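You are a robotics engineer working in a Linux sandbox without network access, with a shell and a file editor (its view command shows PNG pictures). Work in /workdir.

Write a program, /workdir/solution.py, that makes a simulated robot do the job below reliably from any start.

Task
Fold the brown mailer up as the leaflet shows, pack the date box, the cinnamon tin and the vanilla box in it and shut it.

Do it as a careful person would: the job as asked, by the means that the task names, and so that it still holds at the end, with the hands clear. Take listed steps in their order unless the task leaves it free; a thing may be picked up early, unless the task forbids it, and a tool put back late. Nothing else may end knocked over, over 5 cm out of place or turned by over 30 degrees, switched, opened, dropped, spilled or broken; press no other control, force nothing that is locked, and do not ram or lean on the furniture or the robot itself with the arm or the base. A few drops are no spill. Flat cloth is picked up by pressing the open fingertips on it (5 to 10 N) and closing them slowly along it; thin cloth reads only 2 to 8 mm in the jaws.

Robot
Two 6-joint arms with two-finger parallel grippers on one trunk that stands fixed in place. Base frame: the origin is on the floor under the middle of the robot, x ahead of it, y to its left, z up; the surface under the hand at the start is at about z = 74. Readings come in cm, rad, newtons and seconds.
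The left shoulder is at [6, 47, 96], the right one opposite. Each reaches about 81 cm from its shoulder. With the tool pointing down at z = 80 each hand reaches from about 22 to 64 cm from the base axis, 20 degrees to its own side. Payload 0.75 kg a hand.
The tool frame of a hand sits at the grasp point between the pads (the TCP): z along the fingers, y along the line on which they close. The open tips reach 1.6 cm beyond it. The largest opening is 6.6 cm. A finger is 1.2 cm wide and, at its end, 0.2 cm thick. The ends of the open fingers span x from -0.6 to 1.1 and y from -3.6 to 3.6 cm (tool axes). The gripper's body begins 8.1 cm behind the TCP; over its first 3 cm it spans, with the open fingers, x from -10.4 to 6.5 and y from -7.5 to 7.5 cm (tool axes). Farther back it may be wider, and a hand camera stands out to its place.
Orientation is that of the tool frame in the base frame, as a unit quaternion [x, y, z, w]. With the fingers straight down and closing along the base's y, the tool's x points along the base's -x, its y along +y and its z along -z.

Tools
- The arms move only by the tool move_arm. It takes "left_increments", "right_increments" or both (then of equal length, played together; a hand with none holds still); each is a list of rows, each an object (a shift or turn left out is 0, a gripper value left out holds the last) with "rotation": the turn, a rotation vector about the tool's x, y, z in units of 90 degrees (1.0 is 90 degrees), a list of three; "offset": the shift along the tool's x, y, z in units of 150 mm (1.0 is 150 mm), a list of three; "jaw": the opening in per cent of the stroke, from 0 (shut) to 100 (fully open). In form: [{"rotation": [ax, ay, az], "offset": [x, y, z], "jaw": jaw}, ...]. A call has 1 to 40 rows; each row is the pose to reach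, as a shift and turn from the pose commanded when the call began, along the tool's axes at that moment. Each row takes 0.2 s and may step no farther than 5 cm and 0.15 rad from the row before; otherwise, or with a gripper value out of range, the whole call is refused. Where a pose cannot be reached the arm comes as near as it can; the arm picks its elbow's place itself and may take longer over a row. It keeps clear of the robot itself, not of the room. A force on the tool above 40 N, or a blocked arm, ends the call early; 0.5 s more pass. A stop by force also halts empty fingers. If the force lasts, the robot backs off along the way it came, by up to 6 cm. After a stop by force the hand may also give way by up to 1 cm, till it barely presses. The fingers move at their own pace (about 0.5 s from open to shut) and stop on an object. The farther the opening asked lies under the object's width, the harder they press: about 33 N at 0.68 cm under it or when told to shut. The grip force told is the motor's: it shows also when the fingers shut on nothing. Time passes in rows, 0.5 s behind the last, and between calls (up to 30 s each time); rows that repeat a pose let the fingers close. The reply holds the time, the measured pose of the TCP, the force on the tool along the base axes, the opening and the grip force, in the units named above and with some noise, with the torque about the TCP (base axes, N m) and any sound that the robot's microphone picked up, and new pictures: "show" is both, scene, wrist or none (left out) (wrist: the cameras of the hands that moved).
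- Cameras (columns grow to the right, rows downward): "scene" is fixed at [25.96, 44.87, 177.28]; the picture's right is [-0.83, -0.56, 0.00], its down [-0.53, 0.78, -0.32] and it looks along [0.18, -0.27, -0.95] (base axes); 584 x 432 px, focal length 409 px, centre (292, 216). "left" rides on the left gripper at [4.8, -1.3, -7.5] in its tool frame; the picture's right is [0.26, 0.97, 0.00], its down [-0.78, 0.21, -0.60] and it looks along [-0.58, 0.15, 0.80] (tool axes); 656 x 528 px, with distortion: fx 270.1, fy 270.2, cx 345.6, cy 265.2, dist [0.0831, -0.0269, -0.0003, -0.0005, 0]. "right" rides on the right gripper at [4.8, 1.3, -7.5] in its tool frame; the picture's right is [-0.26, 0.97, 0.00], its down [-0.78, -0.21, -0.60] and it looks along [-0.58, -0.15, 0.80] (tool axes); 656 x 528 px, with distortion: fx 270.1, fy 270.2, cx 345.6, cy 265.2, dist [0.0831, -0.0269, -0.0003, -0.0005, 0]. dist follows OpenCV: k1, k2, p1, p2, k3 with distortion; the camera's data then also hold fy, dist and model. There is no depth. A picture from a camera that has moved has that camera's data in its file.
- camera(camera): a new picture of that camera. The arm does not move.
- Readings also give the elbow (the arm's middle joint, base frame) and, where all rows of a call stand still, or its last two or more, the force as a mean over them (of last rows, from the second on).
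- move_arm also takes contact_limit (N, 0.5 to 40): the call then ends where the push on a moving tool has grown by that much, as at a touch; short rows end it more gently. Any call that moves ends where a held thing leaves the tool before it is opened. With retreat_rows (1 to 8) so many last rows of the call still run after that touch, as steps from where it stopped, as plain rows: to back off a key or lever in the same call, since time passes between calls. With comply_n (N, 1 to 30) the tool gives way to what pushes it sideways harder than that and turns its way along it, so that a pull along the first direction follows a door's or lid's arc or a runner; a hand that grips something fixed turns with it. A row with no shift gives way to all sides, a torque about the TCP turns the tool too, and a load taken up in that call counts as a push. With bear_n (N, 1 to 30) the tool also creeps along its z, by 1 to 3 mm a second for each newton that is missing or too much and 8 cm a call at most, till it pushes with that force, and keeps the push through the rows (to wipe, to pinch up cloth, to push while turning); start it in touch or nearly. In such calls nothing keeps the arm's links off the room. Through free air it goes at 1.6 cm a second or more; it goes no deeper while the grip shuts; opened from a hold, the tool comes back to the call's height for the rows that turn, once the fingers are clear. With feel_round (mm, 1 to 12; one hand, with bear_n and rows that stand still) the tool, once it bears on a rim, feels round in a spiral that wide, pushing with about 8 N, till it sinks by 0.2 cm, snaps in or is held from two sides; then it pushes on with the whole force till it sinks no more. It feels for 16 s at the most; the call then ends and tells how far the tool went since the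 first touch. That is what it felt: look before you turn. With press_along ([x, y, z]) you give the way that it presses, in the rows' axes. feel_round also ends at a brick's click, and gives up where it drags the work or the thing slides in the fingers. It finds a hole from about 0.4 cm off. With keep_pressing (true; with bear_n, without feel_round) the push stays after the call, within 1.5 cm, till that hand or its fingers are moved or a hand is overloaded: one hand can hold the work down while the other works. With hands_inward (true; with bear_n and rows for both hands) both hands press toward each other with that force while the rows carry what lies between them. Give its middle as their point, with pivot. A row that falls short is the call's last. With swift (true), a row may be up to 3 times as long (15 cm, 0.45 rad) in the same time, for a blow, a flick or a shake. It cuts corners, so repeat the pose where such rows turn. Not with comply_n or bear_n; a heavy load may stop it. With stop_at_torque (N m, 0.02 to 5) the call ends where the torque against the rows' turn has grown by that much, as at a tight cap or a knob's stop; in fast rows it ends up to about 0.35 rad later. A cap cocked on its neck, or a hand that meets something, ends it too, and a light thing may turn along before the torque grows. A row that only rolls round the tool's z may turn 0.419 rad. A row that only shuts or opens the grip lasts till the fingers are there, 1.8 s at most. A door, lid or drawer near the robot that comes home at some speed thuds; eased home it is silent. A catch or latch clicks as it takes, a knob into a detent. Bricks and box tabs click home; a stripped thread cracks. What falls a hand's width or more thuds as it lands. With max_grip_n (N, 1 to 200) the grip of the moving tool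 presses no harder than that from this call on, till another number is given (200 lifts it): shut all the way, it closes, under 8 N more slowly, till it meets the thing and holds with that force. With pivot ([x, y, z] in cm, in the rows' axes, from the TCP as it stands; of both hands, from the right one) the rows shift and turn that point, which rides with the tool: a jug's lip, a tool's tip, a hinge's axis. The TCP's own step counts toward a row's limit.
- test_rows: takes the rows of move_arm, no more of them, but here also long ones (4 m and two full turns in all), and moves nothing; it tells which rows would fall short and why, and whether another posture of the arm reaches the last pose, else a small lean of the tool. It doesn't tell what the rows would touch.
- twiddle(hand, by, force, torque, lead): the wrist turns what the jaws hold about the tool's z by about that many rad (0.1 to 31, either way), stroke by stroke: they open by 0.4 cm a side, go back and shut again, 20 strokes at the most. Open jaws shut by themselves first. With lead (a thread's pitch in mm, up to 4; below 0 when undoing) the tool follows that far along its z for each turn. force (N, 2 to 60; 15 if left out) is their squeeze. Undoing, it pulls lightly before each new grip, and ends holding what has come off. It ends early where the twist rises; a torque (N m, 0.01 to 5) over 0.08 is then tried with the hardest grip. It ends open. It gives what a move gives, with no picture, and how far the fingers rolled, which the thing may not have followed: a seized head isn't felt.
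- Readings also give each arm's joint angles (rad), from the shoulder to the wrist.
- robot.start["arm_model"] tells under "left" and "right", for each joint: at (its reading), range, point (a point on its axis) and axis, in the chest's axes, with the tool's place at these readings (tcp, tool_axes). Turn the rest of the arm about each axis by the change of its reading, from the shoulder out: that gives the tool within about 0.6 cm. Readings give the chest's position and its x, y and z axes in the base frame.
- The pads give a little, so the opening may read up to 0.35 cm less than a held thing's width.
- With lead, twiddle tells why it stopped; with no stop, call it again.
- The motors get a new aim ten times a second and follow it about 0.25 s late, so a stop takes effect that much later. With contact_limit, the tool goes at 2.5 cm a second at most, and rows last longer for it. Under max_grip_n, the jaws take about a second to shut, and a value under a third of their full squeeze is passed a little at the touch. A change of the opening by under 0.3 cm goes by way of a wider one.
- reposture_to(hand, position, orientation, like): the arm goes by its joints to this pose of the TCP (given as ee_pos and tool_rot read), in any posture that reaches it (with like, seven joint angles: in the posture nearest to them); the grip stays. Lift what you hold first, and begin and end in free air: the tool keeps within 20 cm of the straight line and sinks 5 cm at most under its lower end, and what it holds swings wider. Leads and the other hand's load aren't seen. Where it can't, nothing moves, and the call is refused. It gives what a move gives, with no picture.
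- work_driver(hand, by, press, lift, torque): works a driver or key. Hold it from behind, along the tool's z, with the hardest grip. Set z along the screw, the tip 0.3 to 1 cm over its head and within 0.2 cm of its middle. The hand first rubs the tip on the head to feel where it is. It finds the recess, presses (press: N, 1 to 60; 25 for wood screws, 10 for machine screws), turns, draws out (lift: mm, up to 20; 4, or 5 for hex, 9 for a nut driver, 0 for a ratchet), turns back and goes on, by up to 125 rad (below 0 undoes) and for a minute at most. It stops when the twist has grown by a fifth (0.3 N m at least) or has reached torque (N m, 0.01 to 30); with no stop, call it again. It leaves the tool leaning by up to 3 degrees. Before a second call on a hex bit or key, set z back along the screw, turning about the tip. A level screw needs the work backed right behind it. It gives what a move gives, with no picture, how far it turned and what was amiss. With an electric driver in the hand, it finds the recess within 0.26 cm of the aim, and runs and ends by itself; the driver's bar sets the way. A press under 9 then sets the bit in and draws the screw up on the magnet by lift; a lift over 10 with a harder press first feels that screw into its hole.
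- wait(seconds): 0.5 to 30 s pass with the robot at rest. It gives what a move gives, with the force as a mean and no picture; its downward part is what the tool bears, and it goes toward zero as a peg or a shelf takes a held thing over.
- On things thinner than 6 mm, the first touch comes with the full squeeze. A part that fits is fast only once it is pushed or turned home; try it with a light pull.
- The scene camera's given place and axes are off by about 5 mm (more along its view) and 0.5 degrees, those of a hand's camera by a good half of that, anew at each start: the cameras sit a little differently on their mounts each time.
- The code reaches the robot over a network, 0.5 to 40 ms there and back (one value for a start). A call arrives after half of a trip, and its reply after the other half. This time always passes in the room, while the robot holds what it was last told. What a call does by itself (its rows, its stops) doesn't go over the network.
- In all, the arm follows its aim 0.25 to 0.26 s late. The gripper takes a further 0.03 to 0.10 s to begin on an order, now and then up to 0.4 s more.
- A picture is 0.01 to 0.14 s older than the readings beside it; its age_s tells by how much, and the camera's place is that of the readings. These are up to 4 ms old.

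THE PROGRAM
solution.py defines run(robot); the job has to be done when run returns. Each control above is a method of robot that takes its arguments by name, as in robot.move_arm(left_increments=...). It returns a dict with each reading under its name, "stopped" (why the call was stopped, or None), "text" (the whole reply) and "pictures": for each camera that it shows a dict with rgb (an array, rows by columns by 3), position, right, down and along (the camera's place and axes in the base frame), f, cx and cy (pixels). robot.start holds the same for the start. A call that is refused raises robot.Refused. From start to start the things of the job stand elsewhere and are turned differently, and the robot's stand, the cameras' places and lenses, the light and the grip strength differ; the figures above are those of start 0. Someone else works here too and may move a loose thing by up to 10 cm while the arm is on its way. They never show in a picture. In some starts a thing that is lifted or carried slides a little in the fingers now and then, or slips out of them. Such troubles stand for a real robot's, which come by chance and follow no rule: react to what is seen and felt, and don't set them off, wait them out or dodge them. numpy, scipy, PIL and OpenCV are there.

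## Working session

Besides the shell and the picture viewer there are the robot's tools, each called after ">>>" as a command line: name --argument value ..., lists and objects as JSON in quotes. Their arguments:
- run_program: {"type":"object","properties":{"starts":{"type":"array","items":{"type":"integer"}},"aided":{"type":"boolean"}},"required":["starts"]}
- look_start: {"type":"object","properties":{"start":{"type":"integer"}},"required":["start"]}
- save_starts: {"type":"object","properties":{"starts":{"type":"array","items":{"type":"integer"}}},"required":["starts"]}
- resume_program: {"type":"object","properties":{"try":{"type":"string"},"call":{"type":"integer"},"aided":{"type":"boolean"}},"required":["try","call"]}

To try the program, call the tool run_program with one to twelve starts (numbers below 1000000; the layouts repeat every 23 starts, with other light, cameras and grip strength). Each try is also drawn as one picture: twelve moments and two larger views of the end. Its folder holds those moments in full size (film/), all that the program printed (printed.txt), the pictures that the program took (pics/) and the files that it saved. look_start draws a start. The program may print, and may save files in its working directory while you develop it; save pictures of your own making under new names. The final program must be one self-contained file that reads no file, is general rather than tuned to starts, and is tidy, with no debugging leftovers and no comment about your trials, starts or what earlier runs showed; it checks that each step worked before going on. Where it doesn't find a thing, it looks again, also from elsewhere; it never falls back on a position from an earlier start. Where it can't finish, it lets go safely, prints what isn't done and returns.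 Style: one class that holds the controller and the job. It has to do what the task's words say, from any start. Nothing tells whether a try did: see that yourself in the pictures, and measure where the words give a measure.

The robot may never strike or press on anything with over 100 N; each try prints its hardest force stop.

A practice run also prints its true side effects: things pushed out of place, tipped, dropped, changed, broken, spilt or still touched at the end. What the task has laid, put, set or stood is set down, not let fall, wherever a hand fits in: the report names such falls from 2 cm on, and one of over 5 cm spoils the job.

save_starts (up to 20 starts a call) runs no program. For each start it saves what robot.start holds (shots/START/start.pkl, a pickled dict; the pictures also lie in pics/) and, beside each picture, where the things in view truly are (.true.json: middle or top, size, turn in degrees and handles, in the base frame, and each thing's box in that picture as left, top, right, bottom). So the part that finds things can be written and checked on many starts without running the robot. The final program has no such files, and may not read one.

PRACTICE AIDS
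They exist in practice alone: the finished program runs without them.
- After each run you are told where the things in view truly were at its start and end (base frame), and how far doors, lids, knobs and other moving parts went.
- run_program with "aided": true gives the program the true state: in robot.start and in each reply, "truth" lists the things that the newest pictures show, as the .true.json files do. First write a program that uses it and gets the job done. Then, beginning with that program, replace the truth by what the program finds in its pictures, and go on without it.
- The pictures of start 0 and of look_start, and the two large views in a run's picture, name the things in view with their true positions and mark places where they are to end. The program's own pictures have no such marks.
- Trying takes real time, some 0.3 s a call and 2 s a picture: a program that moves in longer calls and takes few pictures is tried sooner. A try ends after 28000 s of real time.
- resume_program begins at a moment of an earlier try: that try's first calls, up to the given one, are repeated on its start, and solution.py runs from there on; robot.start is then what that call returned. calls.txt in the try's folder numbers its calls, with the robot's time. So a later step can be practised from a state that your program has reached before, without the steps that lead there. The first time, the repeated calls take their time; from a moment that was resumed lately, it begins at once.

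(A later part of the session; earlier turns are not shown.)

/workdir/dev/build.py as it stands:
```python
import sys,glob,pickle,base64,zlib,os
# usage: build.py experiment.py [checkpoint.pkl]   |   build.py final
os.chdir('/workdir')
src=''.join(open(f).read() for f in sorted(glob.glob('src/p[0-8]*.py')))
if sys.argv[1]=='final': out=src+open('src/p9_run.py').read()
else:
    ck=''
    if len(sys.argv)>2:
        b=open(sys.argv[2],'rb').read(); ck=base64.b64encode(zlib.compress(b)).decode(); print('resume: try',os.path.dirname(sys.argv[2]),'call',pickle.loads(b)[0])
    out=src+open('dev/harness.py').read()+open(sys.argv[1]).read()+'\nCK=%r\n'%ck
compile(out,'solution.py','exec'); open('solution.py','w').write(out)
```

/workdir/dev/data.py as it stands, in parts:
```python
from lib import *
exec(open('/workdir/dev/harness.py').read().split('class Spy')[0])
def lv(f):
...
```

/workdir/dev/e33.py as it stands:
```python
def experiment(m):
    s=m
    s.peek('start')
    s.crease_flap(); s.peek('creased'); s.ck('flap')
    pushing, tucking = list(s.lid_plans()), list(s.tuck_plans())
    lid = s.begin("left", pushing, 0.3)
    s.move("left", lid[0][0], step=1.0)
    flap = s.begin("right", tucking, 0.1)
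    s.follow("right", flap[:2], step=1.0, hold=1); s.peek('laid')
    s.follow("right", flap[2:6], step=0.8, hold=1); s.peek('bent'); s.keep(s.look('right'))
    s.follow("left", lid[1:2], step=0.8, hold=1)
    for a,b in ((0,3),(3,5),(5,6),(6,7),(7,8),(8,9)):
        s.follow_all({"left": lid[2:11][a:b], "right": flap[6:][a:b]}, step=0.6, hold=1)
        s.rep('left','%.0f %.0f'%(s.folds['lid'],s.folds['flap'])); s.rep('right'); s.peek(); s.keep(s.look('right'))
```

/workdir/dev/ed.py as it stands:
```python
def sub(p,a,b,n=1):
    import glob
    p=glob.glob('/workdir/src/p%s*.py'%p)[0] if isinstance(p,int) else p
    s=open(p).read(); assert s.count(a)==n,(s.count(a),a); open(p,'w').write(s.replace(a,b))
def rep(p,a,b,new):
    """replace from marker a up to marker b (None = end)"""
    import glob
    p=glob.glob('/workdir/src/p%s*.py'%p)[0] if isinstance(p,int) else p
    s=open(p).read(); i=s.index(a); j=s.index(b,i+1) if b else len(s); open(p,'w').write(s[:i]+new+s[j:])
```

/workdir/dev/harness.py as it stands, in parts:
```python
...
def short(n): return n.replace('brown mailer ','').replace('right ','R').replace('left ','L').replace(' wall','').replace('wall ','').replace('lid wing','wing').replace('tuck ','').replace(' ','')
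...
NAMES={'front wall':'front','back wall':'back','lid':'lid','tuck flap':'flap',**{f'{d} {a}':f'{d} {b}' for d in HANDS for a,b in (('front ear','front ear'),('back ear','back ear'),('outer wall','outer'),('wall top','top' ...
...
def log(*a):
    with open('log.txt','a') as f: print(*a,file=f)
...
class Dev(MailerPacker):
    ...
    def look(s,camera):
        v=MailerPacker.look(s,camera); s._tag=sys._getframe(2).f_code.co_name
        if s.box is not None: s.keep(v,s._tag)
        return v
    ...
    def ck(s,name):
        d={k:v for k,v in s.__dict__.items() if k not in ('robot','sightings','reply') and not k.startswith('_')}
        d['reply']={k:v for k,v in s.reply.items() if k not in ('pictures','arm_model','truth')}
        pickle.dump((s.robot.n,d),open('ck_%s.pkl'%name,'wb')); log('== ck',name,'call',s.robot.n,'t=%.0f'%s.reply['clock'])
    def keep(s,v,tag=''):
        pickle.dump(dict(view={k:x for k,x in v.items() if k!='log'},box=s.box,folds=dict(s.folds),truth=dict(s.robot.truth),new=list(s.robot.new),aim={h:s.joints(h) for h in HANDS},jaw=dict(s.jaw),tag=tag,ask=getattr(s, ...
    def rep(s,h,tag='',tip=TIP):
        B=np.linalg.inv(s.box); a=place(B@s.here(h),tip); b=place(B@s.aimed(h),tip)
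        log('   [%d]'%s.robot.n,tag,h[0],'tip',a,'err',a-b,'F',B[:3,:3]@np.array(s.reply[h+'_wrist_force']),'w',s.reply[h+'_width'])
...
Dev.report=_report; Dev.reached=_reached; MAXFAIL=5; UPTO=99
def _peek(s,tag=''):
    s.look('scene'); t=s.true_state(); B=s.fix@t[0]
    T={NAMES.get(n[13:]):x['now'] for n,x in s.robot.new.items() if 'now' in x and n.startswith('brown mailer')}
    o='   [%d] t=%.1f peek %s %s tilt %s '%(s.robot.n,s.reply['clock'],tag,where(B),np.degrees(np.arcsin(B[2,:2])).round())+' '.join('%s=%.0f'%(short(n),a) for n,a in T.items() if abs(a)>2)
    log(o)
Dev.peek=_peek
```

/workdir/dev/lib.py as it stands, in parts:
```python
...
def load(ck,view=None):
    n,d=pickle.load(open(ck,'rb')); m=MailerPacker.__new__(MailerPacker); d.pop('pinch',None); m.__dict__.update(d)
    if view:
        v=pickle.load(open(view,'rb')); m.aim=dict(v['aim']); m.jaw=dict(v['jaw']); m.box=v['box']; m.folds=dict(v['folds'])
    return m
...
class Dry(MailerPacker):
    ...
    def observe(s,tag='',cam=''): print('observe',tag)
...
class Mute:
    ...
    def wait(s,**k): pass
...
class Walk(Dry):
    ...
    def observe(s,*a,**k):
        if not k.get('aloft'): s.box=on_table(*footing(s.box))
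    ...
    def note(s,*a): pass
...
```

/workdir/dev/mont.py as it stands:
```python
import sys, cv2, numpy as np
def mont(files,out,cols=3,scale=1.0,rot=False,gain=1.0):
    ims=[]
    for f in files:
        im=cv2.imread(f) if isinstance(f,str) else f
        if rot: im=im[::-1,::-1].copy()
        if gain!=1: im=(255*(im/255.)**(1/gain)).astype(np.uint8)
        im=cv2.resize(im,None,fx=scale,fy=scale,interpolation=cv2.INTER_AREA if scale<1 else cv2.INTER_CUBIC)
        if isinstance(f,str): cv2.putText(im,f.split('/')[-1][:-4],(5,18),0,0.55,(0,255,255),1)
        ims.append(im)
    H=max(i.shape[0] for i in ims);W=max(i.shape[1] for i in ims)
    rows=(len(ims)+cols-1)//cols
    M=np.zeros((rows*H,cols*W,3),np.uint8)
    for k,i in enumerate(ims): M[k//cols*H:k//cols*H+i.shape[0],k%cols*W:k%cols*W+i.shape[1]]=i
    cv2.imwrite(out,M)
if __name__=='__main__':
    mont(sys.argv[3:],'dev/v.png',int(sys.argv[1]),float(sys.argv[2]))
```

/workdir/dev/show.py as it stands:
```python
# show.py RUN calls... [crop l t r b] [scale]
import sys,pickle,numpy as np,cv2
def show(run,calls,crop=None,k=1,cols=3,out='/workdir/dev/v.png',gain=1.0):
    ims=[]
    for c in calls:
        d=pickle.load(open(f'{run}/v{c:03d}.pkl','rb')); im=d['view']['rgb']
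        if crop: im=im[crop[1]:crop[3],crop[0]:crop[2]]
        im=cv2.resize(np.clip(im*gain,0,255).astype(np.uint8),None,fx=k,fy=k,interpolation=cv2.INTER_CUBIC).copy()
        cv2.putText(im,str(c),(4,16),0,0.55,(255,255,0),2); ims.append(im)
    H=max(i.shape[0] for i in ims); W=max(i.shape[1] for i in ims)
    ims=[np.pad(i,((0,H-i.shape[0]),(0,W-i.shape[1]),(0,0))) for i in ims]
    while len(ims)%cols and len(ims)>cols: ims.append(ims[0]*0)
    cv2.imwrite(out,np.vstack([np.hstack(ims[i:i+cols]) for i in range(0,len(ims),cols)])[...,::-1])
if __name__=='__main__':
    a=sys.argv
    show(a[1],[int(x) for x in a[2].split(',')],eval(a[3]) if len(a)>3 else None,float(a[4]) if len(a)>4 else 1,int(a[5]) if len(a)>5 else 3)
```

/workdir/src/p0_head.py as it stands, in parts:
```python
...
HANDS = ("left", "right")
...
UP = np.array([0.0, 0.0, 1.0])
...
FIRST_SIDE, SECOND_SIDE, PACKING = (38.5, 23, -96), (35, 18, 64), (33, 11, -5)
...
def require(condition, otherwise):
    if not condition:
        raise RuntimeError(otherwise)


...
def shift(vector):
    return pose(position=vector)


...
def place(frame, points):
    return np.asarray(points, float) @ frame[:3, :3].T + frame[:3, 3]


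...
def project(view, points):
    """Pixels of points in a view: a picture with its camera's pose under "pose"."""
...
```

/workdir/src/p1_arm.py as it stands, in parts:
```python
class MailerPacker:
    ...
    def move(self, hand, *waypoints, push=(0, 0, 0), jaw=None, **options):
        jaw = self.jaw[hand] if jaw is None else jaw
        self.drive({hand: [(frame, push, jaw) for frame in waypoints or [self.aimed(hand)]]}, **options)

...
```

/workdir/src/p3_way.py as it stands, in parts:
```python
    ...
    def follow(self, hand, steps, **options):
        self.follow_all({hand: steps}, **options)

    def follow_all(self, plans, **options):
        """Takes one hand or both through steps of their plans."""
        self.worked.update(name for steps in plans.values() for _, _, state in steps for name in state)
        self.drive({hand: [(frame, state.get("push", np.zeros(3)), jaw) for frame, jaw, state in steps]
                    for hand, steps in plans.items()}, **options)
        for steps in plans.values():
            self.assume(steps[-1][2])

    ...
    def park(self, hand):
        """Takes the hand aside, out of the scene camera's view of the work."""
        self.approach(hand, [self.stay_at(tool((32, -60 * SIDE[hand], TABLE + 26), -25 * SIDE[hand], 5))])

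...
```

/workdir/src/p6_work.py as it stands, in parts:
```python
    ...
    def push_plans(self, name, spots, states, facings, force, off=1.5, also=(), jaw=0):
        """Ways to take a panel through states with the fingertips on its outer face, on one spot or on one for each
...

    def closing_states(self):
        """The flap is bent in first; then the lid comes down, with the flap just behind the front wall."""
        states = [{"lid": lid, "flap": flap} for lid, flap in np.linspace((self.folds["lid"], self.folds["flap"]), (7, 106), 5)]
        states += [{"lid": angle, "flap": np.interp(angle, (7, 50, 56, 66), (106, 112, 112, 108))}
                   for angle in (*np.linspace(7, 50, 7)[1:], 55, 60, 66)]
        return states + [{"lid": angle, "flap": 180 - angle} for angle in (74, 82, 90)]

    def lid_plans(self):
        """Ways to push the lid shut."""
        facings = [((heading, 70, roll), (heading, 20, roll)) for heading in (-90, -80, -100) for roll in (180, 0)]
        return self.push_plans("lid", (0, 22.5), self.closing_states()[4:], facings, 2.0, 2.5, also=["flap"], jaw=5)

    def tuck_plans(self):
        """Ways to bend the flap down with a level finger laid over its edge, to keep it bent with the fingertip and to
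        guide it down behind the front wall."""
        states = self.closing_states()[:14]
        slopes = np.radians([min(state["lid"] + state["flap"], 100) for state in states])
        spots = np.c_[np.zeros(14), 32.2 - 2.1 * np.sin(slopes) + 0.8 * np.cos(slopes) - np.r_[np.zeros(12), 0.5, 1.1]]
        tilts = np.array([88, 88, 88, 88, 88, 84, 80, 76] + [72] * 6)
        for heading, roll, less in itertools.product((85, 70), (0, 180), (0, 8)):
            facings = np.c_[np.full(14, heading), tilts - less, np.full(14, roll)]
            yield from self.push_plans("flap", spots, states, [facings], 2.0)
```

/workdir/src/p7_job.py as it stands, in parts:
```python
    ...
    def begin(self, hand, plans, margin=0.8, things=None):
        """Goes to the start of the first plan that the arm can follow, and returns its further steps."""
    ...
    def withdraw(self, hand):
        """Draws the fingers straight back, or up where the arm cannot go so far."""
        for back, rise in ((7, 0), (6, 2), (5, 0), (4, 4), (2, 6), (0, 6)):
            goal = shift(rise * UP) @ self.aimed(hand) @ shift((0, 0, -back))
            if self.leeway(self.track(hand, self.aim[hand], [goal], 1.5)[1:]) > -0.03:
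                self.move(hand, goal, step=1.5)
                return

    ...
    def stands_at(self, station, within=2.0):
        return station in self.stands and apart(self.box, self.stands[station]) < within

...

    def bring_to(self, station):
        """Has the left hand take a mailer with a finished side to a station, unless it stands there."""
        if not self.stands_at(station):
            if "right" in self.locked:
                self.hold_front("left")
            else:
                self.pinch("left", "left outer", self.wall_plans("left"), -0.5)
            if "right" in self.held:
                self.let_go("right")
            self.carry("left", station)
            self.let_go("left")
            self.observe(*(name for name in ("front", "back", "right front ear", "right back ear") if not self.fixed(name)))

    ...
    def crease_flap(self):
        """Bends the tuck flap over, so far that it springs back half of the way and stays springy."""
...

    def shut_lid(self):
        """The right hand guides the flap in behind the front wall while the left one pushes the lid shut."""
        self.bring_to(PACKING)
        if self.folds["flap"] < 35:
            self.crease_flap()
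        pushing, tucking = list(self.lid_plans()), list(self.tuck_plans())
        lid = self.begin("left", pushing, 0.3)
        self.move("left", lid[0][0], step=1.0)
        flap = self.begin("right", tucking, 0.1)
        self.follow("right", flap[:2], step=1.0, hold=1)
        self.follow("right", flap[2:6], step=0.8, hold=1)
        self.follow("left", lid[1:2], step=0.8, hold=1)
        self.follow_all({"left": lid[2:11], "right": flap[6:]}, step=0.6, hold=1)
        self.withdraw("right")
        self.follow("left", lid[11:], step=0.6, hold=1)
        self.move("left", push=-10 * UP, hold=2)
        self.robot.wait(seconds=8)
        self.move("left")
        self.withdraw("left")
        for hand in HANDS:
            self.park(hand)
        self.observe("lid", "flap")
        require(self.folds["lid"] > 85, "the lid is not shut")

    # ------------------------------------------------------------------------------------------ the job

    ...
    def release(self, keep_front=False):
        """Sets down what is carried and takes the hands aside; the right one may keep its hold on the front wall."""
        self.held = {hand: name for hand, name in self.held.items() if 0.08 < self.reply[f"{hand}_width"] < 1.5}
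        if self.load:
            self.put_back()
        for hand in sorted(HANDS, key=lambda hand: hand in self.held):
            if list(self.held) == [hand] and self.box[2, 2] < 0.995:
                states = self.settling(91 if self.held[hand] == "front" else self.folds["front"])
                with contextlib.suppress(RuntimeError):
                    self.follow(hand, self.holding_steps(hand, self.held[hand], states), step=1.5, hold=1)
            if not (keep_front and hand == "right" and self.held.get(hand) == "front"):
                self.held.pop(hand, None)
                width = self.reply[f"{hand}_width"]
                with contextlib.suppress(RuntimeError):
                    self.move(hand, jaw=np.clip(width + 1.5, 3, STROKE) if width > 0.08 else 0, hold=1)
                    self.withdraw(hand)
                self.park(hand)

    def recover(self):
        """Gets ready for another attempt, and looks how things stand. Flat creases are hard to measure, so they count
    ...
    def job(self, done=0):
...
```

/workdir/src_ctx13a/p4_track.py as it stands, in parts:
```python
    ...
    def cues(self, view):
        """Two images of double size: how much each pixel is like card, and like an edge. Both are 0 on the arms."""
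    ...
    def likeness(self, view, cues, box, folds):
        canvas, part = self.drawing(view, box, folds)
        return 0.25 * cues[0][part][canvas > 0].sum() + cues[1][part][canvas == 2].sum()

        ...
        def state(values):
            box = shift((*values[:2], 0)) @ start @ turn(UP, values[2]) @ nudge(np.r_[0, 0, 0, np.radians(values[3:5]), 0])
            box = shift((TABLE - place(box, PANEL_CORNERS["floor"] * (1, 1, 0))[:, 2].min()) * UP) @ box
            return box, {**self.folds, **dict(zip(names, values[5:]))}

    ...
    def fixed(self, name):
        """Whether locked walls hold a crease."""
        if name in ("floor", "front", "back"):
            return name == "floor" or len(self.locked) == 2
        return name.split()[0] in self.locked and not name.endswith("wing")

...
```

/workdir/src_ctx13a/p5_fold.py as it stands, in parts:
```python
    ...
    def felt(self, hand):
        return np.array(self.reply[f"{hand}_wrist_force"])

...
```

```bash
cd /workdir; python3 - <<'E'
import sys; sys.path.insert(0,'dev')
from ed import *
rep('/workdir/dev/harness.py','def _peek','Dev.peek','''def _peek(s,tag='',cams=('scene',)):
    T={}; C={}
    for c in cams:
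        s.look(c); T.update({NAMES.get(n[13:]):x['now'] for n,x in s.robot.new.items() if 'now' in x and n.startswith('brown mailer')})
        C.update({NAMES.get(n[13:],'floor'):x['centre'] for n,x in s.robot.new.items() if n.startswith('brown mailer')})
    B=np.linalg.inv(s.box)@s.fix
    o='   [%d] t=%.1f peek %s '%(s.robot.n,s.reply['clock'],tag)+' '.join('%s=%.0f'%(short(n),a) for n,a in T.items() if abs(a)>2 and not (s.fixed(n) and n not in('front','back')))
    log(o+' '+' '.join('%s%s'%(n,place(B,C[n])) for n in ('floor','lid','flap') if n in C))
''')
s=open('dev/e33.py').read().replace("s.peek(); s.keep(s.look('right'))","s.peek('',('scene','right'))").replace("s.peek('bent'); s.keep(s.look('right'))","s.peek('bent',('scene','right'))")
open('dev/e33.py','w').write(s)
E
python3 dev/build.py dev/e33.py runs/063_start28/ck_s9.pkl
```

```text
resume: try runs/063_start28 call 421
```

>>> resume_program --try "runs/063_start28" --call 421 --aided true

```text
start 28: the program ran to its end; ended at 806 s after 55 calls; force stops 0; side effects: kit box lid is still touched; kit box flap is still touched; picture: runs/065_start28/film.png
truly, at the start (base frame, cm): brown mailer middle [36.3, 28.6, 74.1], turned -66.0 degrees; date box middle [59.5, -12.3, 76.4], turned 81.0 degrees; brown mailer inside top [36.7, 28.8, 74.3], turned -66.0 degrees; cinnamon tin middle [51.0, -11.4, 76.4], turned 84.0 degrees; vanilla box middle [43.4, -10.7, 76.4], turned 87.0 degrees; brown mailer back wall middle [45.3, 32.5, 74.1], turned to -0.0 degrees (shut 90.0, open 0.0); brown mailer right back ear middle [50.3, 20.8, 74.1], turned to 0.0 degrees (shut 90.0, open 0.0); brown mailer right outer wall middle [41.9, 15.8, 74.1], turned to 0.0 degrees (shut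 90.0, open 0.0); brown mailer right wall top middle [43.5, 12.1, 74.1], turned to 0.0 degrees (shut 90.0, open 0.0); brown mailer lid middle [54.1, 36.4, 74.1], turned to -0.0 degrees (shut 90.0, open 0.0); brown mailer front wall middle [27.3, 24.7, 74.1], turned to 0.0 degrees (shut 90.0, open 0.0); brown mailer right lid wing middle [58.9, 25.4, 74.1], turned to 0.0 degrees (shut 90.0, open 0.0); brown mailer right front ear middle [32.5, 13.1, 74.1], turned to -0.0 degrees (shut 90.0, open 0.0); brown mailer left back ear middle [40.1, 44.2, 74.1], turned to 0.0 degrees (shut 90.0, open 0.0); brown mailer right inner wall middle [45.1, 8.5, 74.1], turned to 0.0 degrees (shut 90.0, open 0.0); brown mailer left outer wall middle [30.7, 41.5, 74.1], turned to 0.0 degrees (shut 90.0, open 0.0)
truly, at the end (base frame, cm): brown mailer middle [33.3, 12.4, 74.1], turned -4.0 degrees; brown mailer tuck flap middle [32.9, 7.2, 83.4], turned to 108.2 degrees (shut 90.0, open 0.0); brown mailer lid middle [33.3, 13.0, 84.1], turned to 63.1 degrees (shut 90.0, open 0.0); brown mailer front wall middle [32.8, 6.2, 77.8], turned to 88.8 degrees (shut 90.0, open 0.0); brown mailer left lid wing middle [24.1, 12.5, 81.6], turned to 90.3 degrees (shut 90.0, open 0.0); brown mailer back wall middle [33.7, 18.4, 77.8], turned to 91.1 degrees (shut 90.0, open 0.0); brown mailer left wall top middle [23.3, 13.1, 81.5], turned to 81.9 degrees (shut 90.0, open 0.0); brown mailer right wall top middle [43.2, 11.6, 81.5], turned to 80.9 degrees (shut 90.0, open 0.0); brown mailer right front ear middle [43.0, 8.2, 77.7], turned to 89.6 degrees (shut 90.0, open 0.0); brown mailer left inner wall middle [23.6, 13.1, 77.9], turned to 97.5 degrees (shut 90.0, open 0.0); brown mailer right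 inner wall middle [42.9, 11.7, 78.0], turned to 98.4 degrees (shut 90.0, open 0.0); brown mailer right outer wall middle [43.6, 11.6, 77.8], turned to 89.7 degrees (shut 90.0, open 0.0); goods board middle [51.5, -11.5, 74.8], turned 84.0 degrees
truly, parts that move: brown mailer back wall turns from 90 (shut) to 0 (open) degrees: -0 at the start, -0 to 91.1 on the way, 91.1 at the end; brown mailer right back ear turns from 90 (shut) to 0 (open) degrees: 0 at the start, 0 to 0 on the way, 0 at the end; brown mailer right outer wall turns from 90 (shut) to 0 (open) degrees: 0 at the start, 0 to 89.7 on the way, 89.7 at the end; brown mailer right wall top turns from 90 (shut) to 0 (open) degrees: 0 at the start, 0 to 80.9 on the way, 80.9 at the end; brown mailer lid turns from 90 (shut) to 0 (open) degrees: -0 at the start, -1 to 63.1 on the way, 63.1 at the end; brown mailer front wall turns from 90 (shut) to 0 (open) degrees: 0 at the start, 0 to 89 on the way, 88.8 at the end; brown mailer right lid wing turns from 90 (shut) to 0 (open) degrees: 0 at the start, 0 to 88.7 on the way, 88.7 at the end; brown mailer right front ear turns from 90 (shut) to 0 (open) degrees: -0 at the start, -0 to 89.6 on the way, 89.6 at the end
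```

```bash
cd /workdir; R=$(ls -d runs/* | tail -1); echo $R; cat $R/log.txt | cut -c1-200
```

```text
runs/065_start28
   [422] t=734.9 peek start  floor[-0.1 -0.1  0.1] flap[-0.   5.8 22.7]
   [428] begin (32.6 10.7 -5) moved [-0.3 -0.1  0. ] [0. 0. 0.] 
   [441] crease_flap (32.7 12.2 -5) moved [-0.3  1.4  0. ] [0. 0. 0.] lid=3 flap=42
   [442] t=772.2 peek creased  lid[ 0.1  5.6 13.4]
== ck flap call 442 t=772
   [446] begin (32.7 12.2 -5) moved [0. 0. 0.] [0. 0. 0.] 
   [452] begin (32.7 12.2 -5) moved [0.1 0.  0. ] [0. 0. 0.] 
   [454] t=790.9 peek laid flap=46 Lwing=90 back=91 front=89 lid[ 0.1  5.6 13.4] flap[ 0.1  2.9 21.6]
   [457] t=794.1 peek bent flap=100 lid=8 Rwing=87 back=91 front=89 Lwing=90 lid[ 0.2  5.  13.4] flap[ 0.2  1.  18.2]
   [459] 28 109 l tip [ 0.1  2.1 15.3] err [ 0.1  0.1 -0.2] F [-0.1  1.9 -3.1] w 4.99
   [459]  r tip [-0.  -2.9 14.7] err [-0.   0.  -0.1] F [ 2.   1.2 -0.1] w 0.01
   [461] t=798.3 peek  flap=112 lid=26 Lwing=90 Rwing=87 front=89 back=91 lid[ 0.1  3.2 12.8] flap[ 0.2 -1.7 15.6]
   [462] 43 111 l tip [ 0.1  0.3 14.3] err [0.1 0.1 0.1] F [-2.1  3.7  1.8] w 5.01
   [462]  r tip [ 0.1 -4.2 12.1] err [ 0.1 -0.  -0.1] F [-0.5 -2.4  2.1] w 0.01
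   [464] t=800.3 peek  flap=113 lid=40 front=89 Lwing=90 Rwing=88 back=91 lid[ 0.2  2.  12. ] flap[ 0.2 -3.4 13.5]
   [465] 50 112 l tip [ 0.1 -0.5 13.5] err [0.1 0.1 0. ] F [-2.9  4.8  2. ] w 5.01
   [465]  r tip [ 0.  -4.5 10.9] err [0.  0.  0.1] F [ 0.9 -1.4  2.4] w 0.01
   [467] t=801.8 peek  flap=114 lid=47 front=89 Lwing=90 Rwing=88 back=91 lid[ 0.1  1.4 11.5] flap[ 0.2 -4.  12.3]
   [468] 55 112 l tip [ 0.1 -1.  12.9] err [0.1 0.1 0.1] F [-2.4  2.6  2.6] w 5.01
   [468]  r tip [ 0.  -4.9  9.9] err [ 0. -0.  0.] F [ 0.1 -2.5  1.6] w 0.01
   [470] t=803.0 peek  flap=114 lid=52 front=89 Lwing=90 Rwing=88 back=91 lid[ 0.2  1.1 11. ] flap[ 0.2 -4.4 11.4]
   [471] 60 110 l tip [ 0.1 -1.4 12.3] err [0.1 0.1 0.1] F [-3.6  3.9  3.9] w 4.99
   [471]  r tip [-0.  -5.2  9.1] err [-0.  -0.2 -0.3] F [ 0.1 -1.6  0.1] w 0.01
   [473] t=804.2 peek  flap=111 lid=57 front=89 Lwing=90 Rwing=89 back=91 lid[ 0.2  0.8 10.6] flap[ 0.2 -4.9 10.6]
   [474] 66 108 l tip [ 0.2 -2.  11.5] err [0.2 0.  0.2] F [-2.6  5.2  4.1] w 4.99
   [474]  r tip [ 0.  -5.6  8.5] err [ 0.  -0.2 -0.4] F [-0.4 -2.7 -0.1] w 0.01
   [476] t=805.4 peek  flap=108 lid=63 front=89 Lwing=90 Rwing=89 back=91 floor[ 0.3 -0.1  0.1] lid[ 0.2  0.5 10.1] flap[ 0.3 -5.3  9.4]
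```

```bash
cd /workdir/dev; cat > t31.py <<'E'
from ed import *
rep(6,'    def closing_states(','    def lid_plans(','''    def closing_states(self):
        """The flap is bent in first; then the lid comes down, with the flap well behind the front wall."""
        lids = (*np.linspace(min(self.folds["lid"] + 7, 47), 50, 7), 55, 60, 66, 74, 82, 90)
        flaps = np.interp(lids, (7, 50, 58, 66, 74, 90), (106, 117, 117, 111, 106, 90))
        bending = np.linspace((self.folds["lid"], self.folds["flap"]), (lids[0], flaps[0]), 5)[:-1]
        return [{"lid": lid, "flap": flap} for lid, flap in (*bending, *zip(lids, flaps))]

''')
sub(6,'''        tilts = np.array([88, 88, 88, 88, 88, 84, 80, 76] + [72] * 6)
''','''        tilts = np.interp([state["lid"] for state in states], (7, 36), (88, 72))
''')
rep(7,'    def shut_lid(','    # ------------------------------------------------------------------------------------------ the job','''    def tuck_flap(self):
        """The right hand guides the flap in behind the front wall while the left one pushes the lid down.
        Returns the left hand's further steps."""
        if self.folds["flap"] < 35 and self.folds["lid"] < 20:
            self.crease_flap()
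        pushing, tucking = list(self.lid_plans()), list(self.tuck_plans())
        lid = self.begin("left", pushing, 0.3)
        self.move("left", lid[0][0], step=1.0)
        flap = self.begin("right", tucking, 0.1)
        self.follow("right", flap[:2], step=1.0, hold=1)
        self.follow("right", flap[2:6], step=0.8, hold=1)
        self.follow("left", lid[1:2], step=0.8, hold=1)
        self.follow_all({"left": lid[2:11], "right": flap[6:]}, step=0.6, hold=1)
        self.note("left", "tucked")
        self.note("right", "tucked")
        require(np.linalg.norm(self.felt("left")) < 16, "the tuck flap has met the front wall")
        self.withdraw("right")
        return lid[11:]

    def shut_lid(self):
        """Tucks the flap in, unless it is in, and presses the lid home."""
        self.bring_to(PACKING)
        if self.folds["lid"] > 68 and self.folds["flap"] > 85:
            steps = self.begin("left", self.lid_plans([{"lid": angle} for angle in (self.folds["lid"], 90)]), 0.3)
        else:
            steps = self.tuck_flap()
        self.follow("left", steps, step=0.6, hold=1)
        self.move("left", push=-10 * UP, hold=2)
        self.robot.wait(seconds=8)
        self.move("left")
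        self.withdraw("left")
        for hand in HANDS:
            self.park(hand)
        self.observe("lid", "flap")
        require(self.folds["lid"] > 85, "the lid is not shut")

''')
rep(6,'    def lid_plans(','    def tuck_plans(','''    def lid_plans(self, states):
        """Ways to push the lid down through states."""
        first = 70 - 0.5 * max(states[0]["lid"] - 7, 0)
        facings = [((heading, first, roll), (heading, 20, roll)) for heading in (-90, -80, -100) for roll in (180, 0)]
        return self.push_plans("lid", (0, 22.5), states, facings, 2.0, 2.5, also=["flap"], jaw=5)

''')
sub(7,'list(self.lid_plans())','list(self.lid_plans(self.closing_states()[4:]))')
E
python3 t31.py; cat > e33.py <<'E'
def experiment(m):
    s=m
    s.crease_flap()
    pushing, tucking = list(s.lid_plans(s.closing_states()[4:])), list(s.tuck_plans())
    lid = s.begin("left", pushing, 0.3)
    s.move("left", lid[0][0], step=1.0)
    flap = s.begin("right", tucking, 0.1)
    s.follow("right", flap[:2], step=1.0, hold=1)
    s.follow("right", flap[2:6], step=0.8, hold=1)
    s.follow("left", lid[1:2], step=0.8, hold=1)
    for a,b in ((0,6),(6,7)):
        s.follow_all({"left": lid[2:11][a:b], "right": flap[6:][a:b]}, step=0.6, hold=1)
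        s.rep('left','%.0f %.0f'%(s.folds['lid'],s.folds['flap'])); s.rep('right'); s.peek('',('scene','right'))
    s.robot.wait(seconds=3)
    s.recover(); s.peek('',('scene',)); s.ck('again')
    s.job(9); s.peek('')
E
cd ..; python3 dev/build.py dev/e33.py runs/063_start28/ck_s9.pkl
```

```text
resume: try runs/063_start28 call 421
```

>>> resume_program --try "runs/063_start28" --call 421 --aided true

```text
start 28: the program ran to its end; ended at 861 s after 82 calls; force stops 0; side effects: none; picture: runs/066_start28/film.png
truly, at the start (base frame, cm): brown mailer middle [36.3, 28.6, 74.1], turned -66.0 degrees; date box middle [59.5, -12.3, 76.4], turned 81.0 degrees; brown mailer inside top [36.7, 28.8, 74.3], turned -66.0 degrees; cinnamon tin middle [51.0, -11.4, 76.4], turned 84.0 degrees; vanilla box middle [43.4, -10.7, 76.4], turned 87.0 degrees; brown mailer back wall middle [45.3, 32.5, 74.1], turned to -0.0 degrees (shut 90.0, open 0.0); brown mailer right back ear middle [50.3, 20.8, 74.1], turned to 0.0 degrees (shut 90.0, open 0.0); brown mailer right outer wall middle [41.9, 15.8, 74.1], turned to 0.0 degrees (shut 90.0, open 0.0); brown mailer right wall top middle [43.5, 12.1, 74.1], turned to 0.0 degrees (shut 90.0, open 0.0); brown mailer lid middle [54.1, 36.4, 74.1], turned to -0.0 degrees (shut 90.0, open 0.0); brown mailer front wall middle [27.3, 24.7, 74.1], turned to 0.0 degrees (shut 90.0, open 0.0); brown mailer right lid wing middle [58.9, 25.4, 74.1], turned to 0.0 degrees (shut 90.0, open 0.0); brown mailer right front ear middle [32.5, 13.1, 74.1], turned to -0.0 degrees (shut 90.0, open 0.0); brown mailer left back ear middle [40.1, 44.2, 74.1], turned to 0.0 degrees (shut 90.0, open 0.0); brown mailer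 right inner wall middle [45.1, 8.5, 74.1], turned to 0.0 degrees (shut 90.0, open 0.0); brown mailer left outer wall middle [30.7, 41.5, 74.1], turned to 0.0 degrees (shut 90.0, open 0.0)
truly, at the end (base frame, cm): red napkin middle [60.3, 71.3, 77.5]; blue tea towel middle [65.6, 74.4, 75.9]
truly, parts that move: brown mailer back wall turns from 90 (shut) to 0 (open) degrees: -0 at the start, -0 to 91.1 on the way, 91.1 at the end; brown mailer right back ear turns from 90 (shut) to 0 (open) degrees: 0 at the start, 0 to 0 on the way, 0 at the end; brown mailer right outer wall turns from 90 (shut) to 0 (open) degrees: 0 at the start, 0 to 89.7 on the way, 89.7 at the end; brown mailer right wall top turns from 90 (shut) to 0 (open) degrees: 0 at the start, 0 to 80.9 on the way, 80.9 at the end; brown mailer lid turns from 90 (shut) to 0 (open) degrees: -0 at the start, -1 to 55.1 on the way, 29.3 at the end; brown mailer front wall turns from 90 (shut) to 0 (open) degrees: 0 at the start, 0 to 89 on the way, 88.7 at the end; brown mailer right lid wing turns from 90 (shut) to 0 (open) degrees: 0 at the start, 0 to 88.6 on the way, 87.6 at the end; brown mailer right front ear turns from 90 (shut) to 0 (open) degrees: -0 at the start, -0 to -0 on the way, -0 at the end
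!! [471] t=816 the lid shut: the left hand cannot get to its work (shut_lid>bring_to>hold_front>pinch>begin)
!! [479] t=827 the lid shut: the left hand cannot get to its work (shut_lid>bring_to>hold_front>pinch>begin)
!! [487] t=837 the lid shut: the left hand cannot get to its work (shut_lid>bring_to>hold_front>pinch>begin)
!! [495] t=847 the lid shut: the left hand cannot get to its work (shut_lid>bring_to>hold_front>pinch>begin)
!! [503] t=857 the lid shut: the left hand cannot get to its work (shut_lid>bring_to>hold_front>pinch>begin)
enough
```

```bash
cd /workdir; R=$(ls -d runs/* | tail -1); echo $R; cat $R/log.txt | cut -c1-200
```

```text
runs/066_start28
   [427] begin (32.6 10.7 -5) moved [-0.3 -0.1  0. ] [0. 0. 0.] 
   [440] crease_flap (32.7 11.8 -5) moved [-0.2  1.   0. ] [0. 0. 0.] lid=1 flap=38
   [444] begin (32.7 11.8 -5) moved [0. 0. 0.] [0. 0. 0.]   ERR [-0.1 -0.3  0. ] [0. 0. 0.] flap 45 not 38
   [449] begin (32.7 11.8 -5) moved [0. 0. 0.] [0. 0. 0.]   ERR [-0.1 -0.3  0. ] [0. 0. 0.] flap 45 not 38
   [453] 50 117 l tip [ 0.1 -0.4 13.4] err [ 0.1  0.2 -0.1] F [-3.9  4.8  1.7] w 4.98
   [453]  r tip [ 0.1 -4.3 10.7] err [ 0.1 -0.1 -0. ] F [ 0.3 -2.2  1.7] w 0.01
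   [455] t=799.4 peek  lid=49 back=91 flap=112 front=89 Lwing=90 Rwing=88 lid[ 0.2  1.7 11.3] flap[ 0.2 -3.8 11.9]
   [456] 55 117 l tip [ 0.1 -0.9 12.8] err [ 0.1  0.2 -0. ] F [-1.6  4.3  1.8] w 4.99
   [456]  r tip [ 0.  -4.5  9.7] err [ 0.  -0.  -0.1] F [-0.4 -2.2  1.7] w 0.01
   [458] t=800.6 peek  flap=112 lid=54 front=89 Lwing=90 Rwing=89 back=91 lid[ 0.2  1.4 10.9] flap[ 0.2 -4.2 11. ]
   [469] recover (33.1 13.8 -5) moved [0.2 2.  0. ] [0. 0. 0.] lid=32 flap=64 Lwing=90 Rwing=81
   [471] t=816.4 peek   
== ck again call 471 t=816
!! [471] t=816 the lid shut: the left hand cannot get to its work (shut_lid>bring_to>hold_front>pinch>begin)
== ck f471 call 471 t=816
   [478] recover (33.0 13.8 -5) moved [-0.1  0.   0. ] [0. 0. 0.] lid=32 flap=64 Lwing=89 Rwing=81
!! [479] t=827 the lid shut: the left hand cannot get to its work (shut_lid>bring_to>hold_front>pinch>begin)
== ck f479 call 479 t=827
   [486] recover (33.0 13.8 -5) moved [0. 0. 0.] [0. 0. 0.] lid=32 flap=64 Lwing=89 Rwing=81
!! [487] t=837 the lid shut: the left hand cannot get to its work (shut_lid>bring_to>hold_front>pinch>begin)
== ck f487 call 487 t=837
   [494] recover (33.0 13.8 -5) moved [0. 0. 0.] [0. 0. 0.] lid=32 flap=64 Lwing=89 Rwing=81
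!! [495] t=847 the lid shut: the left hand cannot get to its work (shut_lid>bring_to>hold_front>pinch>begin)
== ck f495 call 495 t=847
   [502] recover (33.0 13.8 -5) moved [0. 0. 0.] [0. 0. 0.] lid=32 flap=64 Lwing=89 Rwing=81
!! [503] t=857 the lid shut: the left hand cannot get to its work (shut_lid>bring_to>hold_front>pinch>begin)
== ck f503 call 503 t=857
```

```bash
cd /workdir/dev; cat > t31.py <<'E'
from ed import *
sub(7,'for hand in sorted(HANDS, key=lambda hand: hand in self.held):','for hand in HANDS if "right" in self.held else HANDS[::-1]:')
sub(7,'''        self.bring_to(PACKING)
        if self.folds["lid"] > 68''','''        if self.folds["lid"] < 12:
            self.bring_to(PACKING, 4)
        if self.folds["lid"] > 68''')
sub(7,'''    def bring_to(self, station):
        """Has the left hand take a mailer with a finished side to a station, unless it stands there."""
        if not self.stands_at(station):''','''    def bring_to(self, station, within=2.0):
        """Has the left hand take a mailer with a finished side to a station, unless it stands there."""
        if not self.stands_at(station, within):''')
sub(6,'(106, 117, 117, 111, 106, 90)','(106, 118, 118, 111, 106, 90)')
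E
python3 t31.py; cd ..; python3 dev/build.py dev/e33.py runs/063_start28/ck_s9.pkl
```

```text
resume: try runs/063_start28 call 421
```

>>> resume_program --try "runs/063_start28" --call 421 --aided true

```text
start 28: the program ran to its end; ended at 1102 s after 217 calls; force stops 0; side effects: none; picture: runs/067_start28/film.png
truly, at the start (base frame, cm): brown mailer middle [36.3, 28.6, 74.1], turned -66.0 degrees; date box middle [59.5, -12.3, 76.4], turned 81.0 degrees; brown mailer inside top [36.7, 28.8, 74.3], turned -66.0 degrees; cinnamon tin middle [51.0, -11.4, 76.4], turned 84.0 degrees; vanilla box middle [43.4, -10.7, 76.4], turned 87.0 degrees; brown mailer back wall middle [45.3, 32.5, 74.1], turned to -0.0 degrees (shut 90.0, open 0.0); brown mailer right back ear middle [50.3, 20.8, 74.1], turned to 0.0 degrees (shut 90.0, open 0.0); brown mailer right outer wall middle [41.9, 15.8, 74.1], turned to 0.0 degrees (shut 90.0, open 0.0); brown mailer right wall top middle [43.5, 12.1, 74.1], turned to 0.0 degrees (shut 90.0, open 0.0); brown mailer lid middle [54.1, 36.4, 74.1], turned to -0.0 degrees (shut 90.0, open 0.0); brown mailer front wall middle [27.3, 24.7, 74.1], turned to 0.0 degrees (shut 90.0, open 0.0); brown mailer right lid wing middle [58.9, 25.4, 74.1], turned to 0.0 degrees (shut 90.0, open 0.0); brown mailer right front ear middle [32.5, 13.1, 74.1], turned to -0.0 degrees (shut 90.0, open 0.0); brown mailer left back ear middle [40.1, 44.2, 74.1], turned to 0.0 degrees (shut 90.0, open 0.0); brown mailer right inner wall middle [45.1, 8.5, 74.1], turned to 0.0 degrees (shut 90.0, open 0.0); brown mailer left outer wall middle [30.7, 41.5, 74.1], turned to 0.0 degrees (shut 90.0, open 0.0)
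truly, at the end (base frame, cm): red napkin middle [60.3, 71.3, 77.5]; brown mailer back wall middle [34.5, 26.0, 77.8], turned to 91.0 degrees (shut 90.0, open 0.0); brown mailer lid middle [34.0, 20.9, 84.6], turned to 56.8 degrees (shut 90.0, open 0.0); blue tea towel middle [65.6, 74.4, 75.9]
truly, parts that move: brown mailer back wall turns from 90 (shut) to 0 (open) degrees: -0 at the start, -0 to 91.1 on the way, 91 at the end; brown mailer right back ear turns from 90 (shut) to 0 (open) degrees: 0 at the start, 0 to 0 on the way, 0 at the end; brown mailer right outer wall turns from 90 (shut) to 0 (open) degrees: 0 at the start, 0 to 89.7 on the way, 89.7 at the end; brown mailer right wall top turns from 90 (shut) to 0 (open) degrees: 0 at the start, 0 to 81 on the way, 81 at the end; brown mailer lid turns from 90 (shut) to 0 (open) degrees: -0 at the start, -0.9 to 88.2 on the way, 56.8 at the end; brown mailer front wall turns from 90 (shut) to 0 (open) degrees: 0 at the start, 0 to 89 on the way, 86.5 at the end; brown mailer right lid wing turns from 90 (shut) to 0 (open) degrees: 0 at the start, 0 to 89.2 on the way, 88.6 at the end; brown mailer right front ear turns from 90 (shut) to 0 (open) degrees: -0 at the start, -0 to -0 on the way, -0 at the end
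!! [499] t=868 the lid shut: the lid is not shut (shut_lid)
!! [534] t=928 the lid shut: the lid is not shut (shut_lid)
!! [568] t=986 the lid shut: the lid is not shut (shut_lid)
!! [603] t=1044 the lid shut: the lid is not shut (shut_lid)
!! [638] t=1102 the lid shut: the lid is not shut (shut_lid)
enough
```

```bash
cd /workdir; R=$(ls -d runs/* | tail -1); echo $R; cat $R/log.txt | cut -c1-200 | head -30
```

```text
runs/067_start28
   [427] begin (32.6 10.7 -5) moved [-0.3 -0.1  0. ] [0. 0. 0.] 
   [440] crease_flap (32.8 11.3 -4) moved [0.  0.5 0. ] [0. 0. 1.] lid=-2 flap=48
   [444] begin (32.8 11.3 -4) moved [0. 0. 0.] [0. 0. 0.]   ERR [ 0.  -0.6  0. ] [0. 0. 1.] 
   [450] begin (32.8 11.3 -4) moved [0. 0. 0.] [0. 0. 0.]   ERR [ 0.  -0.6  0. ] [0. 0. 1.] 
   [454] 50 118 l tip [ 0.1 -0.5 13.4] err [ 0.1  0.2 -0. ] F [-3.   4.5  1.6] w 5.01
   [454]  r tip [-0.  -4.1 10.7] err [-0. -0.  0.] F [ 0.6 -0.4  2.6] w 0.01
   [456] t=799.8 peek  lid=51 back=91 flap=110 front=89 Lwing=90 Rwing=88 lid[ 0.1  2.  11.2] flap[ 0.  -3.8 11.7]
   [457] 55 118 l tip [ 0.1 -0.9 12.9] err [0.1 0.2 0. ] F [-1.8  3.5  2. ] w 4.96
   [457]  r tip [ 0.1 -4.4  9.8] err [0.1 0.  0.1] F [-1.4 -1.8  3. ] w 0.01
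   [459] t=801.0 peek  flap=109 lid=55 front=89 Lwing=90 Rwing=89 back=91 lid[ 0.1  1.7 10.8] flap[ 0.  -4.1 10.8]
   [470] recover (32.8 9.8 -3) moved [ 0.1 -1.6  0. ] [0. 0. 0.] lid=19 flap=83 Lwing=90 Rwing=87
   [472] t=816.9 peek   
== ck again call 472 t=817
   [476] begin (32.8 9.8 -3) moved [0. 0. 0.] [0. 0. 0.]   ERR [ 0.1 -2.4  0. ] [0. 0. 0.] lid 34 not 19 flap 64 not 83
   [482] begin (32.7 9.8 -3) moved [-0.2  0.   0. ] [0. 0. 0.]   ERR [-0.1 -2.4  0. ] [0. 0. 0.] lid 34 not 19 flap 64 not 83
   [486] tucked l tip [ 0.  -2.  11.3] err [ 0.  0. -0.] F [-2.3  2.7  2. ] w 4.97
   [486] tucked r tip [-0.2 -5.   8.9] err [-0.2  0.2  0.1] F [1.2 0.6 1.3] w 0.01
   [499] shut_lid (32.8 12.3 -3) moved [-0.2  2.5  0. ] [0. 0. 0.] lid=55 flap=42
!! [499] t=868 the lid shut: the lid is not shut (shut_lid)
== ck f499 call 499 t=868
   [506] recover (32.9 12.2 -3) moved [ 0.1 -0.1  0. ] [0. 0. 0.] lid=63 flap=36 Lwing=90 Rwing=87
   [511] begin (32.9 12.2 -3) moved [0. 0. 0.] [0. 0. 0.]   ERR [-0.1  0.1  0. ] [0. 0. 0.] lid 56 not 63 flap 43 not 36
   [517] begin (32.9 12.2 -3) moved [0. 0. 0.] [0. 0. 0.]   ERR [-0.1  0.1  0. ] [0. 0. 0.] lid 56 not 63 flap 43 not 36
   [521] tucked l tip [ 0.  -2.  11.3] err [0. 0. 0.] F [-2.2  2.2  1.3] w 5.0
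   [521] tucked r tip [-0.3 -5.   8.9] err [-0.3  0.2  0.1] F [-0.2  0.6  1.7] w 0.01
   [534] shut_lid (33.0 13.3 -4) moved [0.1 1.  0. ] [ 0.  0. -1.] lid=57 flap=72
!! [534] t=928 the lid shut: the lid is not shut (shut_lid)
== ck f534 call 534 t=928
   [541] recover (33.2 16.6 -4) moved [0.  3.3 0. ] [0. 0. 0.] lid=65 flap=27 Lwing=89 Rwing=85
   [546] begin (33.2 16.6 -4) moved [0. 0. 0.] [0. 0. 0.]   ERR [0.  0.1 0. ] [0. 0. 0.] lid 57 not 65 flap 36 not 27
```

```bash
cd /workdir/dev; cat > t30.py <<'E'
from lib import *
import cv2
def over(run,n,k=3):
    d=pickle.load(open(f'{run}/v{n:03d}.pkl','rb')); v=d['view']; m=load(sorted(glob.glob(run+'/ck_*.pkl'))[0])
    v['log']=np.log(cv2.GaussianBlur(v['rgb'].astype(np.float32),(0,0),0.7)+4)
    c=project(v,place(d['box'],(0,0,8))).astype(int); l,t=c-60
    cu=m.cues(v)
    a=cv2.resize(v['rgb'][t:t+120,l:l+120],None,fx=k,fy=k,interpolation=cv2.INTER_CUBIC)
    b=cv2.resize(cu[0][2*t:2*t+240,2*l:2*l+240],(120*k,120*k)); e=cv2.resize(cu[1][2*t:2*t+240,2*l:2*l+240],(120*k,120*k))
    return np.vstack([np.clip(a*1.3,0,255).astype(np.uint8),np.dstack([np.clip(128+100*b,0,255)]*3).astype(np.uint8),np.dstack([np.clip(100+130*e,0,255)]*3).astype(np.uint8)])
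R='../runs/067_start28'
cv2.imwrite('v.png',np.hstack([over(R,n) for n in (427,440,470,499)])[...,::-1])
E
OMP_NUM_THREADS=1 python3 t30.py; python3 show.py ../runs/067_start28 456,459 None 0.8 2; cp v.png v1.png; python3 t30.py
```

```text
(no output)
```

View /workdir/dev/v.png

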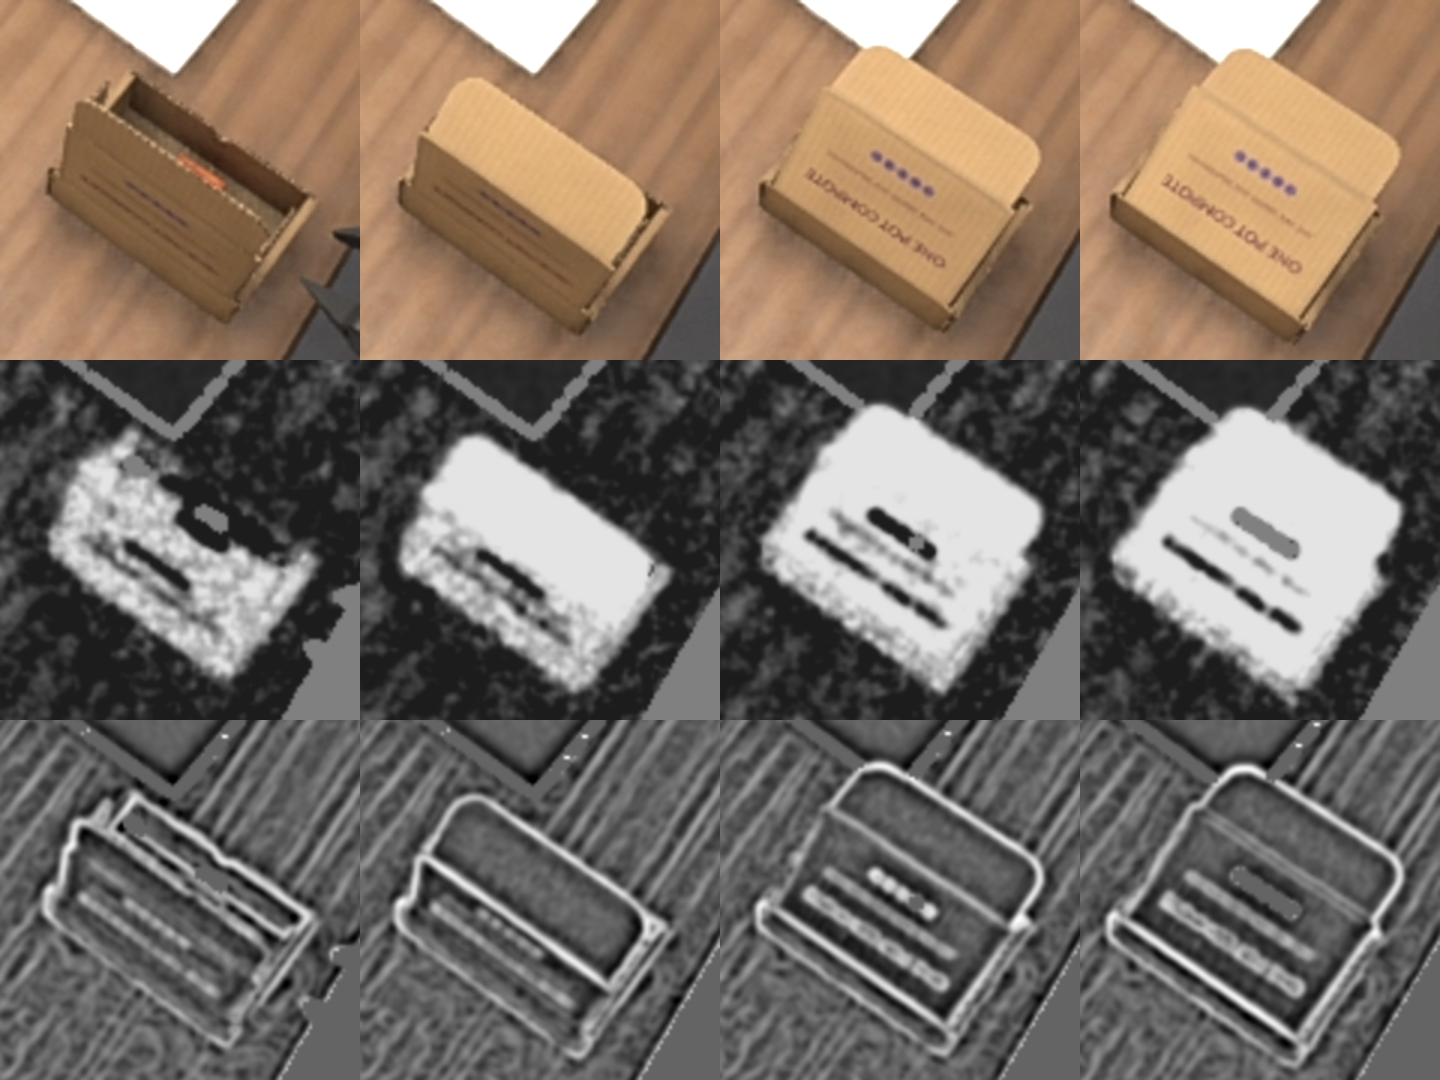

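```bash
cd /workdir/dev; cat > t30.py <<'E'
from lib import *
import cv2
def get(run,n):
    d=pickle.load(open(f'{run}/v{n:03d}.pkl','rb')); v=d['view']; m=load(sorted(glob.glob(run+'/ck_*.pkl'))[0])
    v['log']=np.log(cv2.GaussianBlur(v['rgb'].astype(np.float32),(0,0),0.7)+4); m.box=d['box']; m.folds=dict(d['folds']); m.held=d['held']
    return m,v,d
if __name__=='__main__':
  R='../runs/067_start28'
  for n,dv0,lids,flaps in ((444,0.6,range(-4,9,1),range(36,56,2)),(476,2.4,range(15,42,2),range(56,90,3)),(511,-0.1,range(48,70,2),range(28,52,3))):
    m,v,d=get(R,n); cu=m.cues(v); res=[]; t0=time.time()
    for dv in np.arange(-0.6,3.1,0.2) if n==476 else np.arange(-1,1.3,0.15):
        b=m.box@shift((0,dv,0))
        res.append(max((m.likeness(v,cu,b,dict(m.folds,lid=l,flap=f)),round(dv,2),l,f) for l in lids for f in flaps))
    print(n,'true dv',dv0,' '.join('%.2f:%d(%d,%d)'%(r[1],r[0],r[2],r[3]) for r in res),time.time()-t0)
E
OMP_NUM_THREADS=1 python3 t30.py
```

```text
444 true dv 0.6 -1.00:3179(-4,44) -0.85:3426(-4,44) -0.70:3676(-4,48) -0.55:3750(-4,50) -0.40:3821(-3,50) -0.25:4004(-2,48) -0.10:4099(-1,44) 0.05:4171(-1,44) 0.20:4161(0,42) 0.35:4203(1,40) 0.50:4185(1,48) 0.65:4222(2,46) 0.80:4304(3,42) 0.95:4242(3,44) 1.10:4119(5,38) 1.25:3974(5,42) 2.7057087421417236
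476 true dv 2.4 -0.60:4017(15,86) -0.40:4123(17,86) -0.20:4176(19,86) 0.00:4255(19,83) 0.20:4201(21,80) 0.40:4156(21,80) 0.60:4111(23,77) 0.80:4041(25,77) 1.00:4050(25,74) 1.20:4117(27,74) 1.40:4080(29,74) 1.60:4134(31,71) 1.80:4249(31,71) 2.00:4363(33,68) 2.20:4405(33,65) 2.40:4534(35,62) 2.60:4529(37,62) 2.80:4376(39,59) 3.00:4213(41,59) 3.1553878784179688
511 true dv -0.1 -1.00:4741(60,49) -0.85:4807(60,49) -0.70:4909(56,49) -0.55:5007(58,46) -0.40:5148(60,43) -0.25:5202(58,43) -0.10:5175(60,40) 0.05:5157(64,34) 0.20:5099(62,34) 0.35:5009(62,31) 0.50:4974(64,28) 0.65:4905(60,28) 0.80:4827(60,28) 0.95:4710(56,28) 1.10:4596(54,28) 1.25:4430(54,28) 2.019813299179077
```

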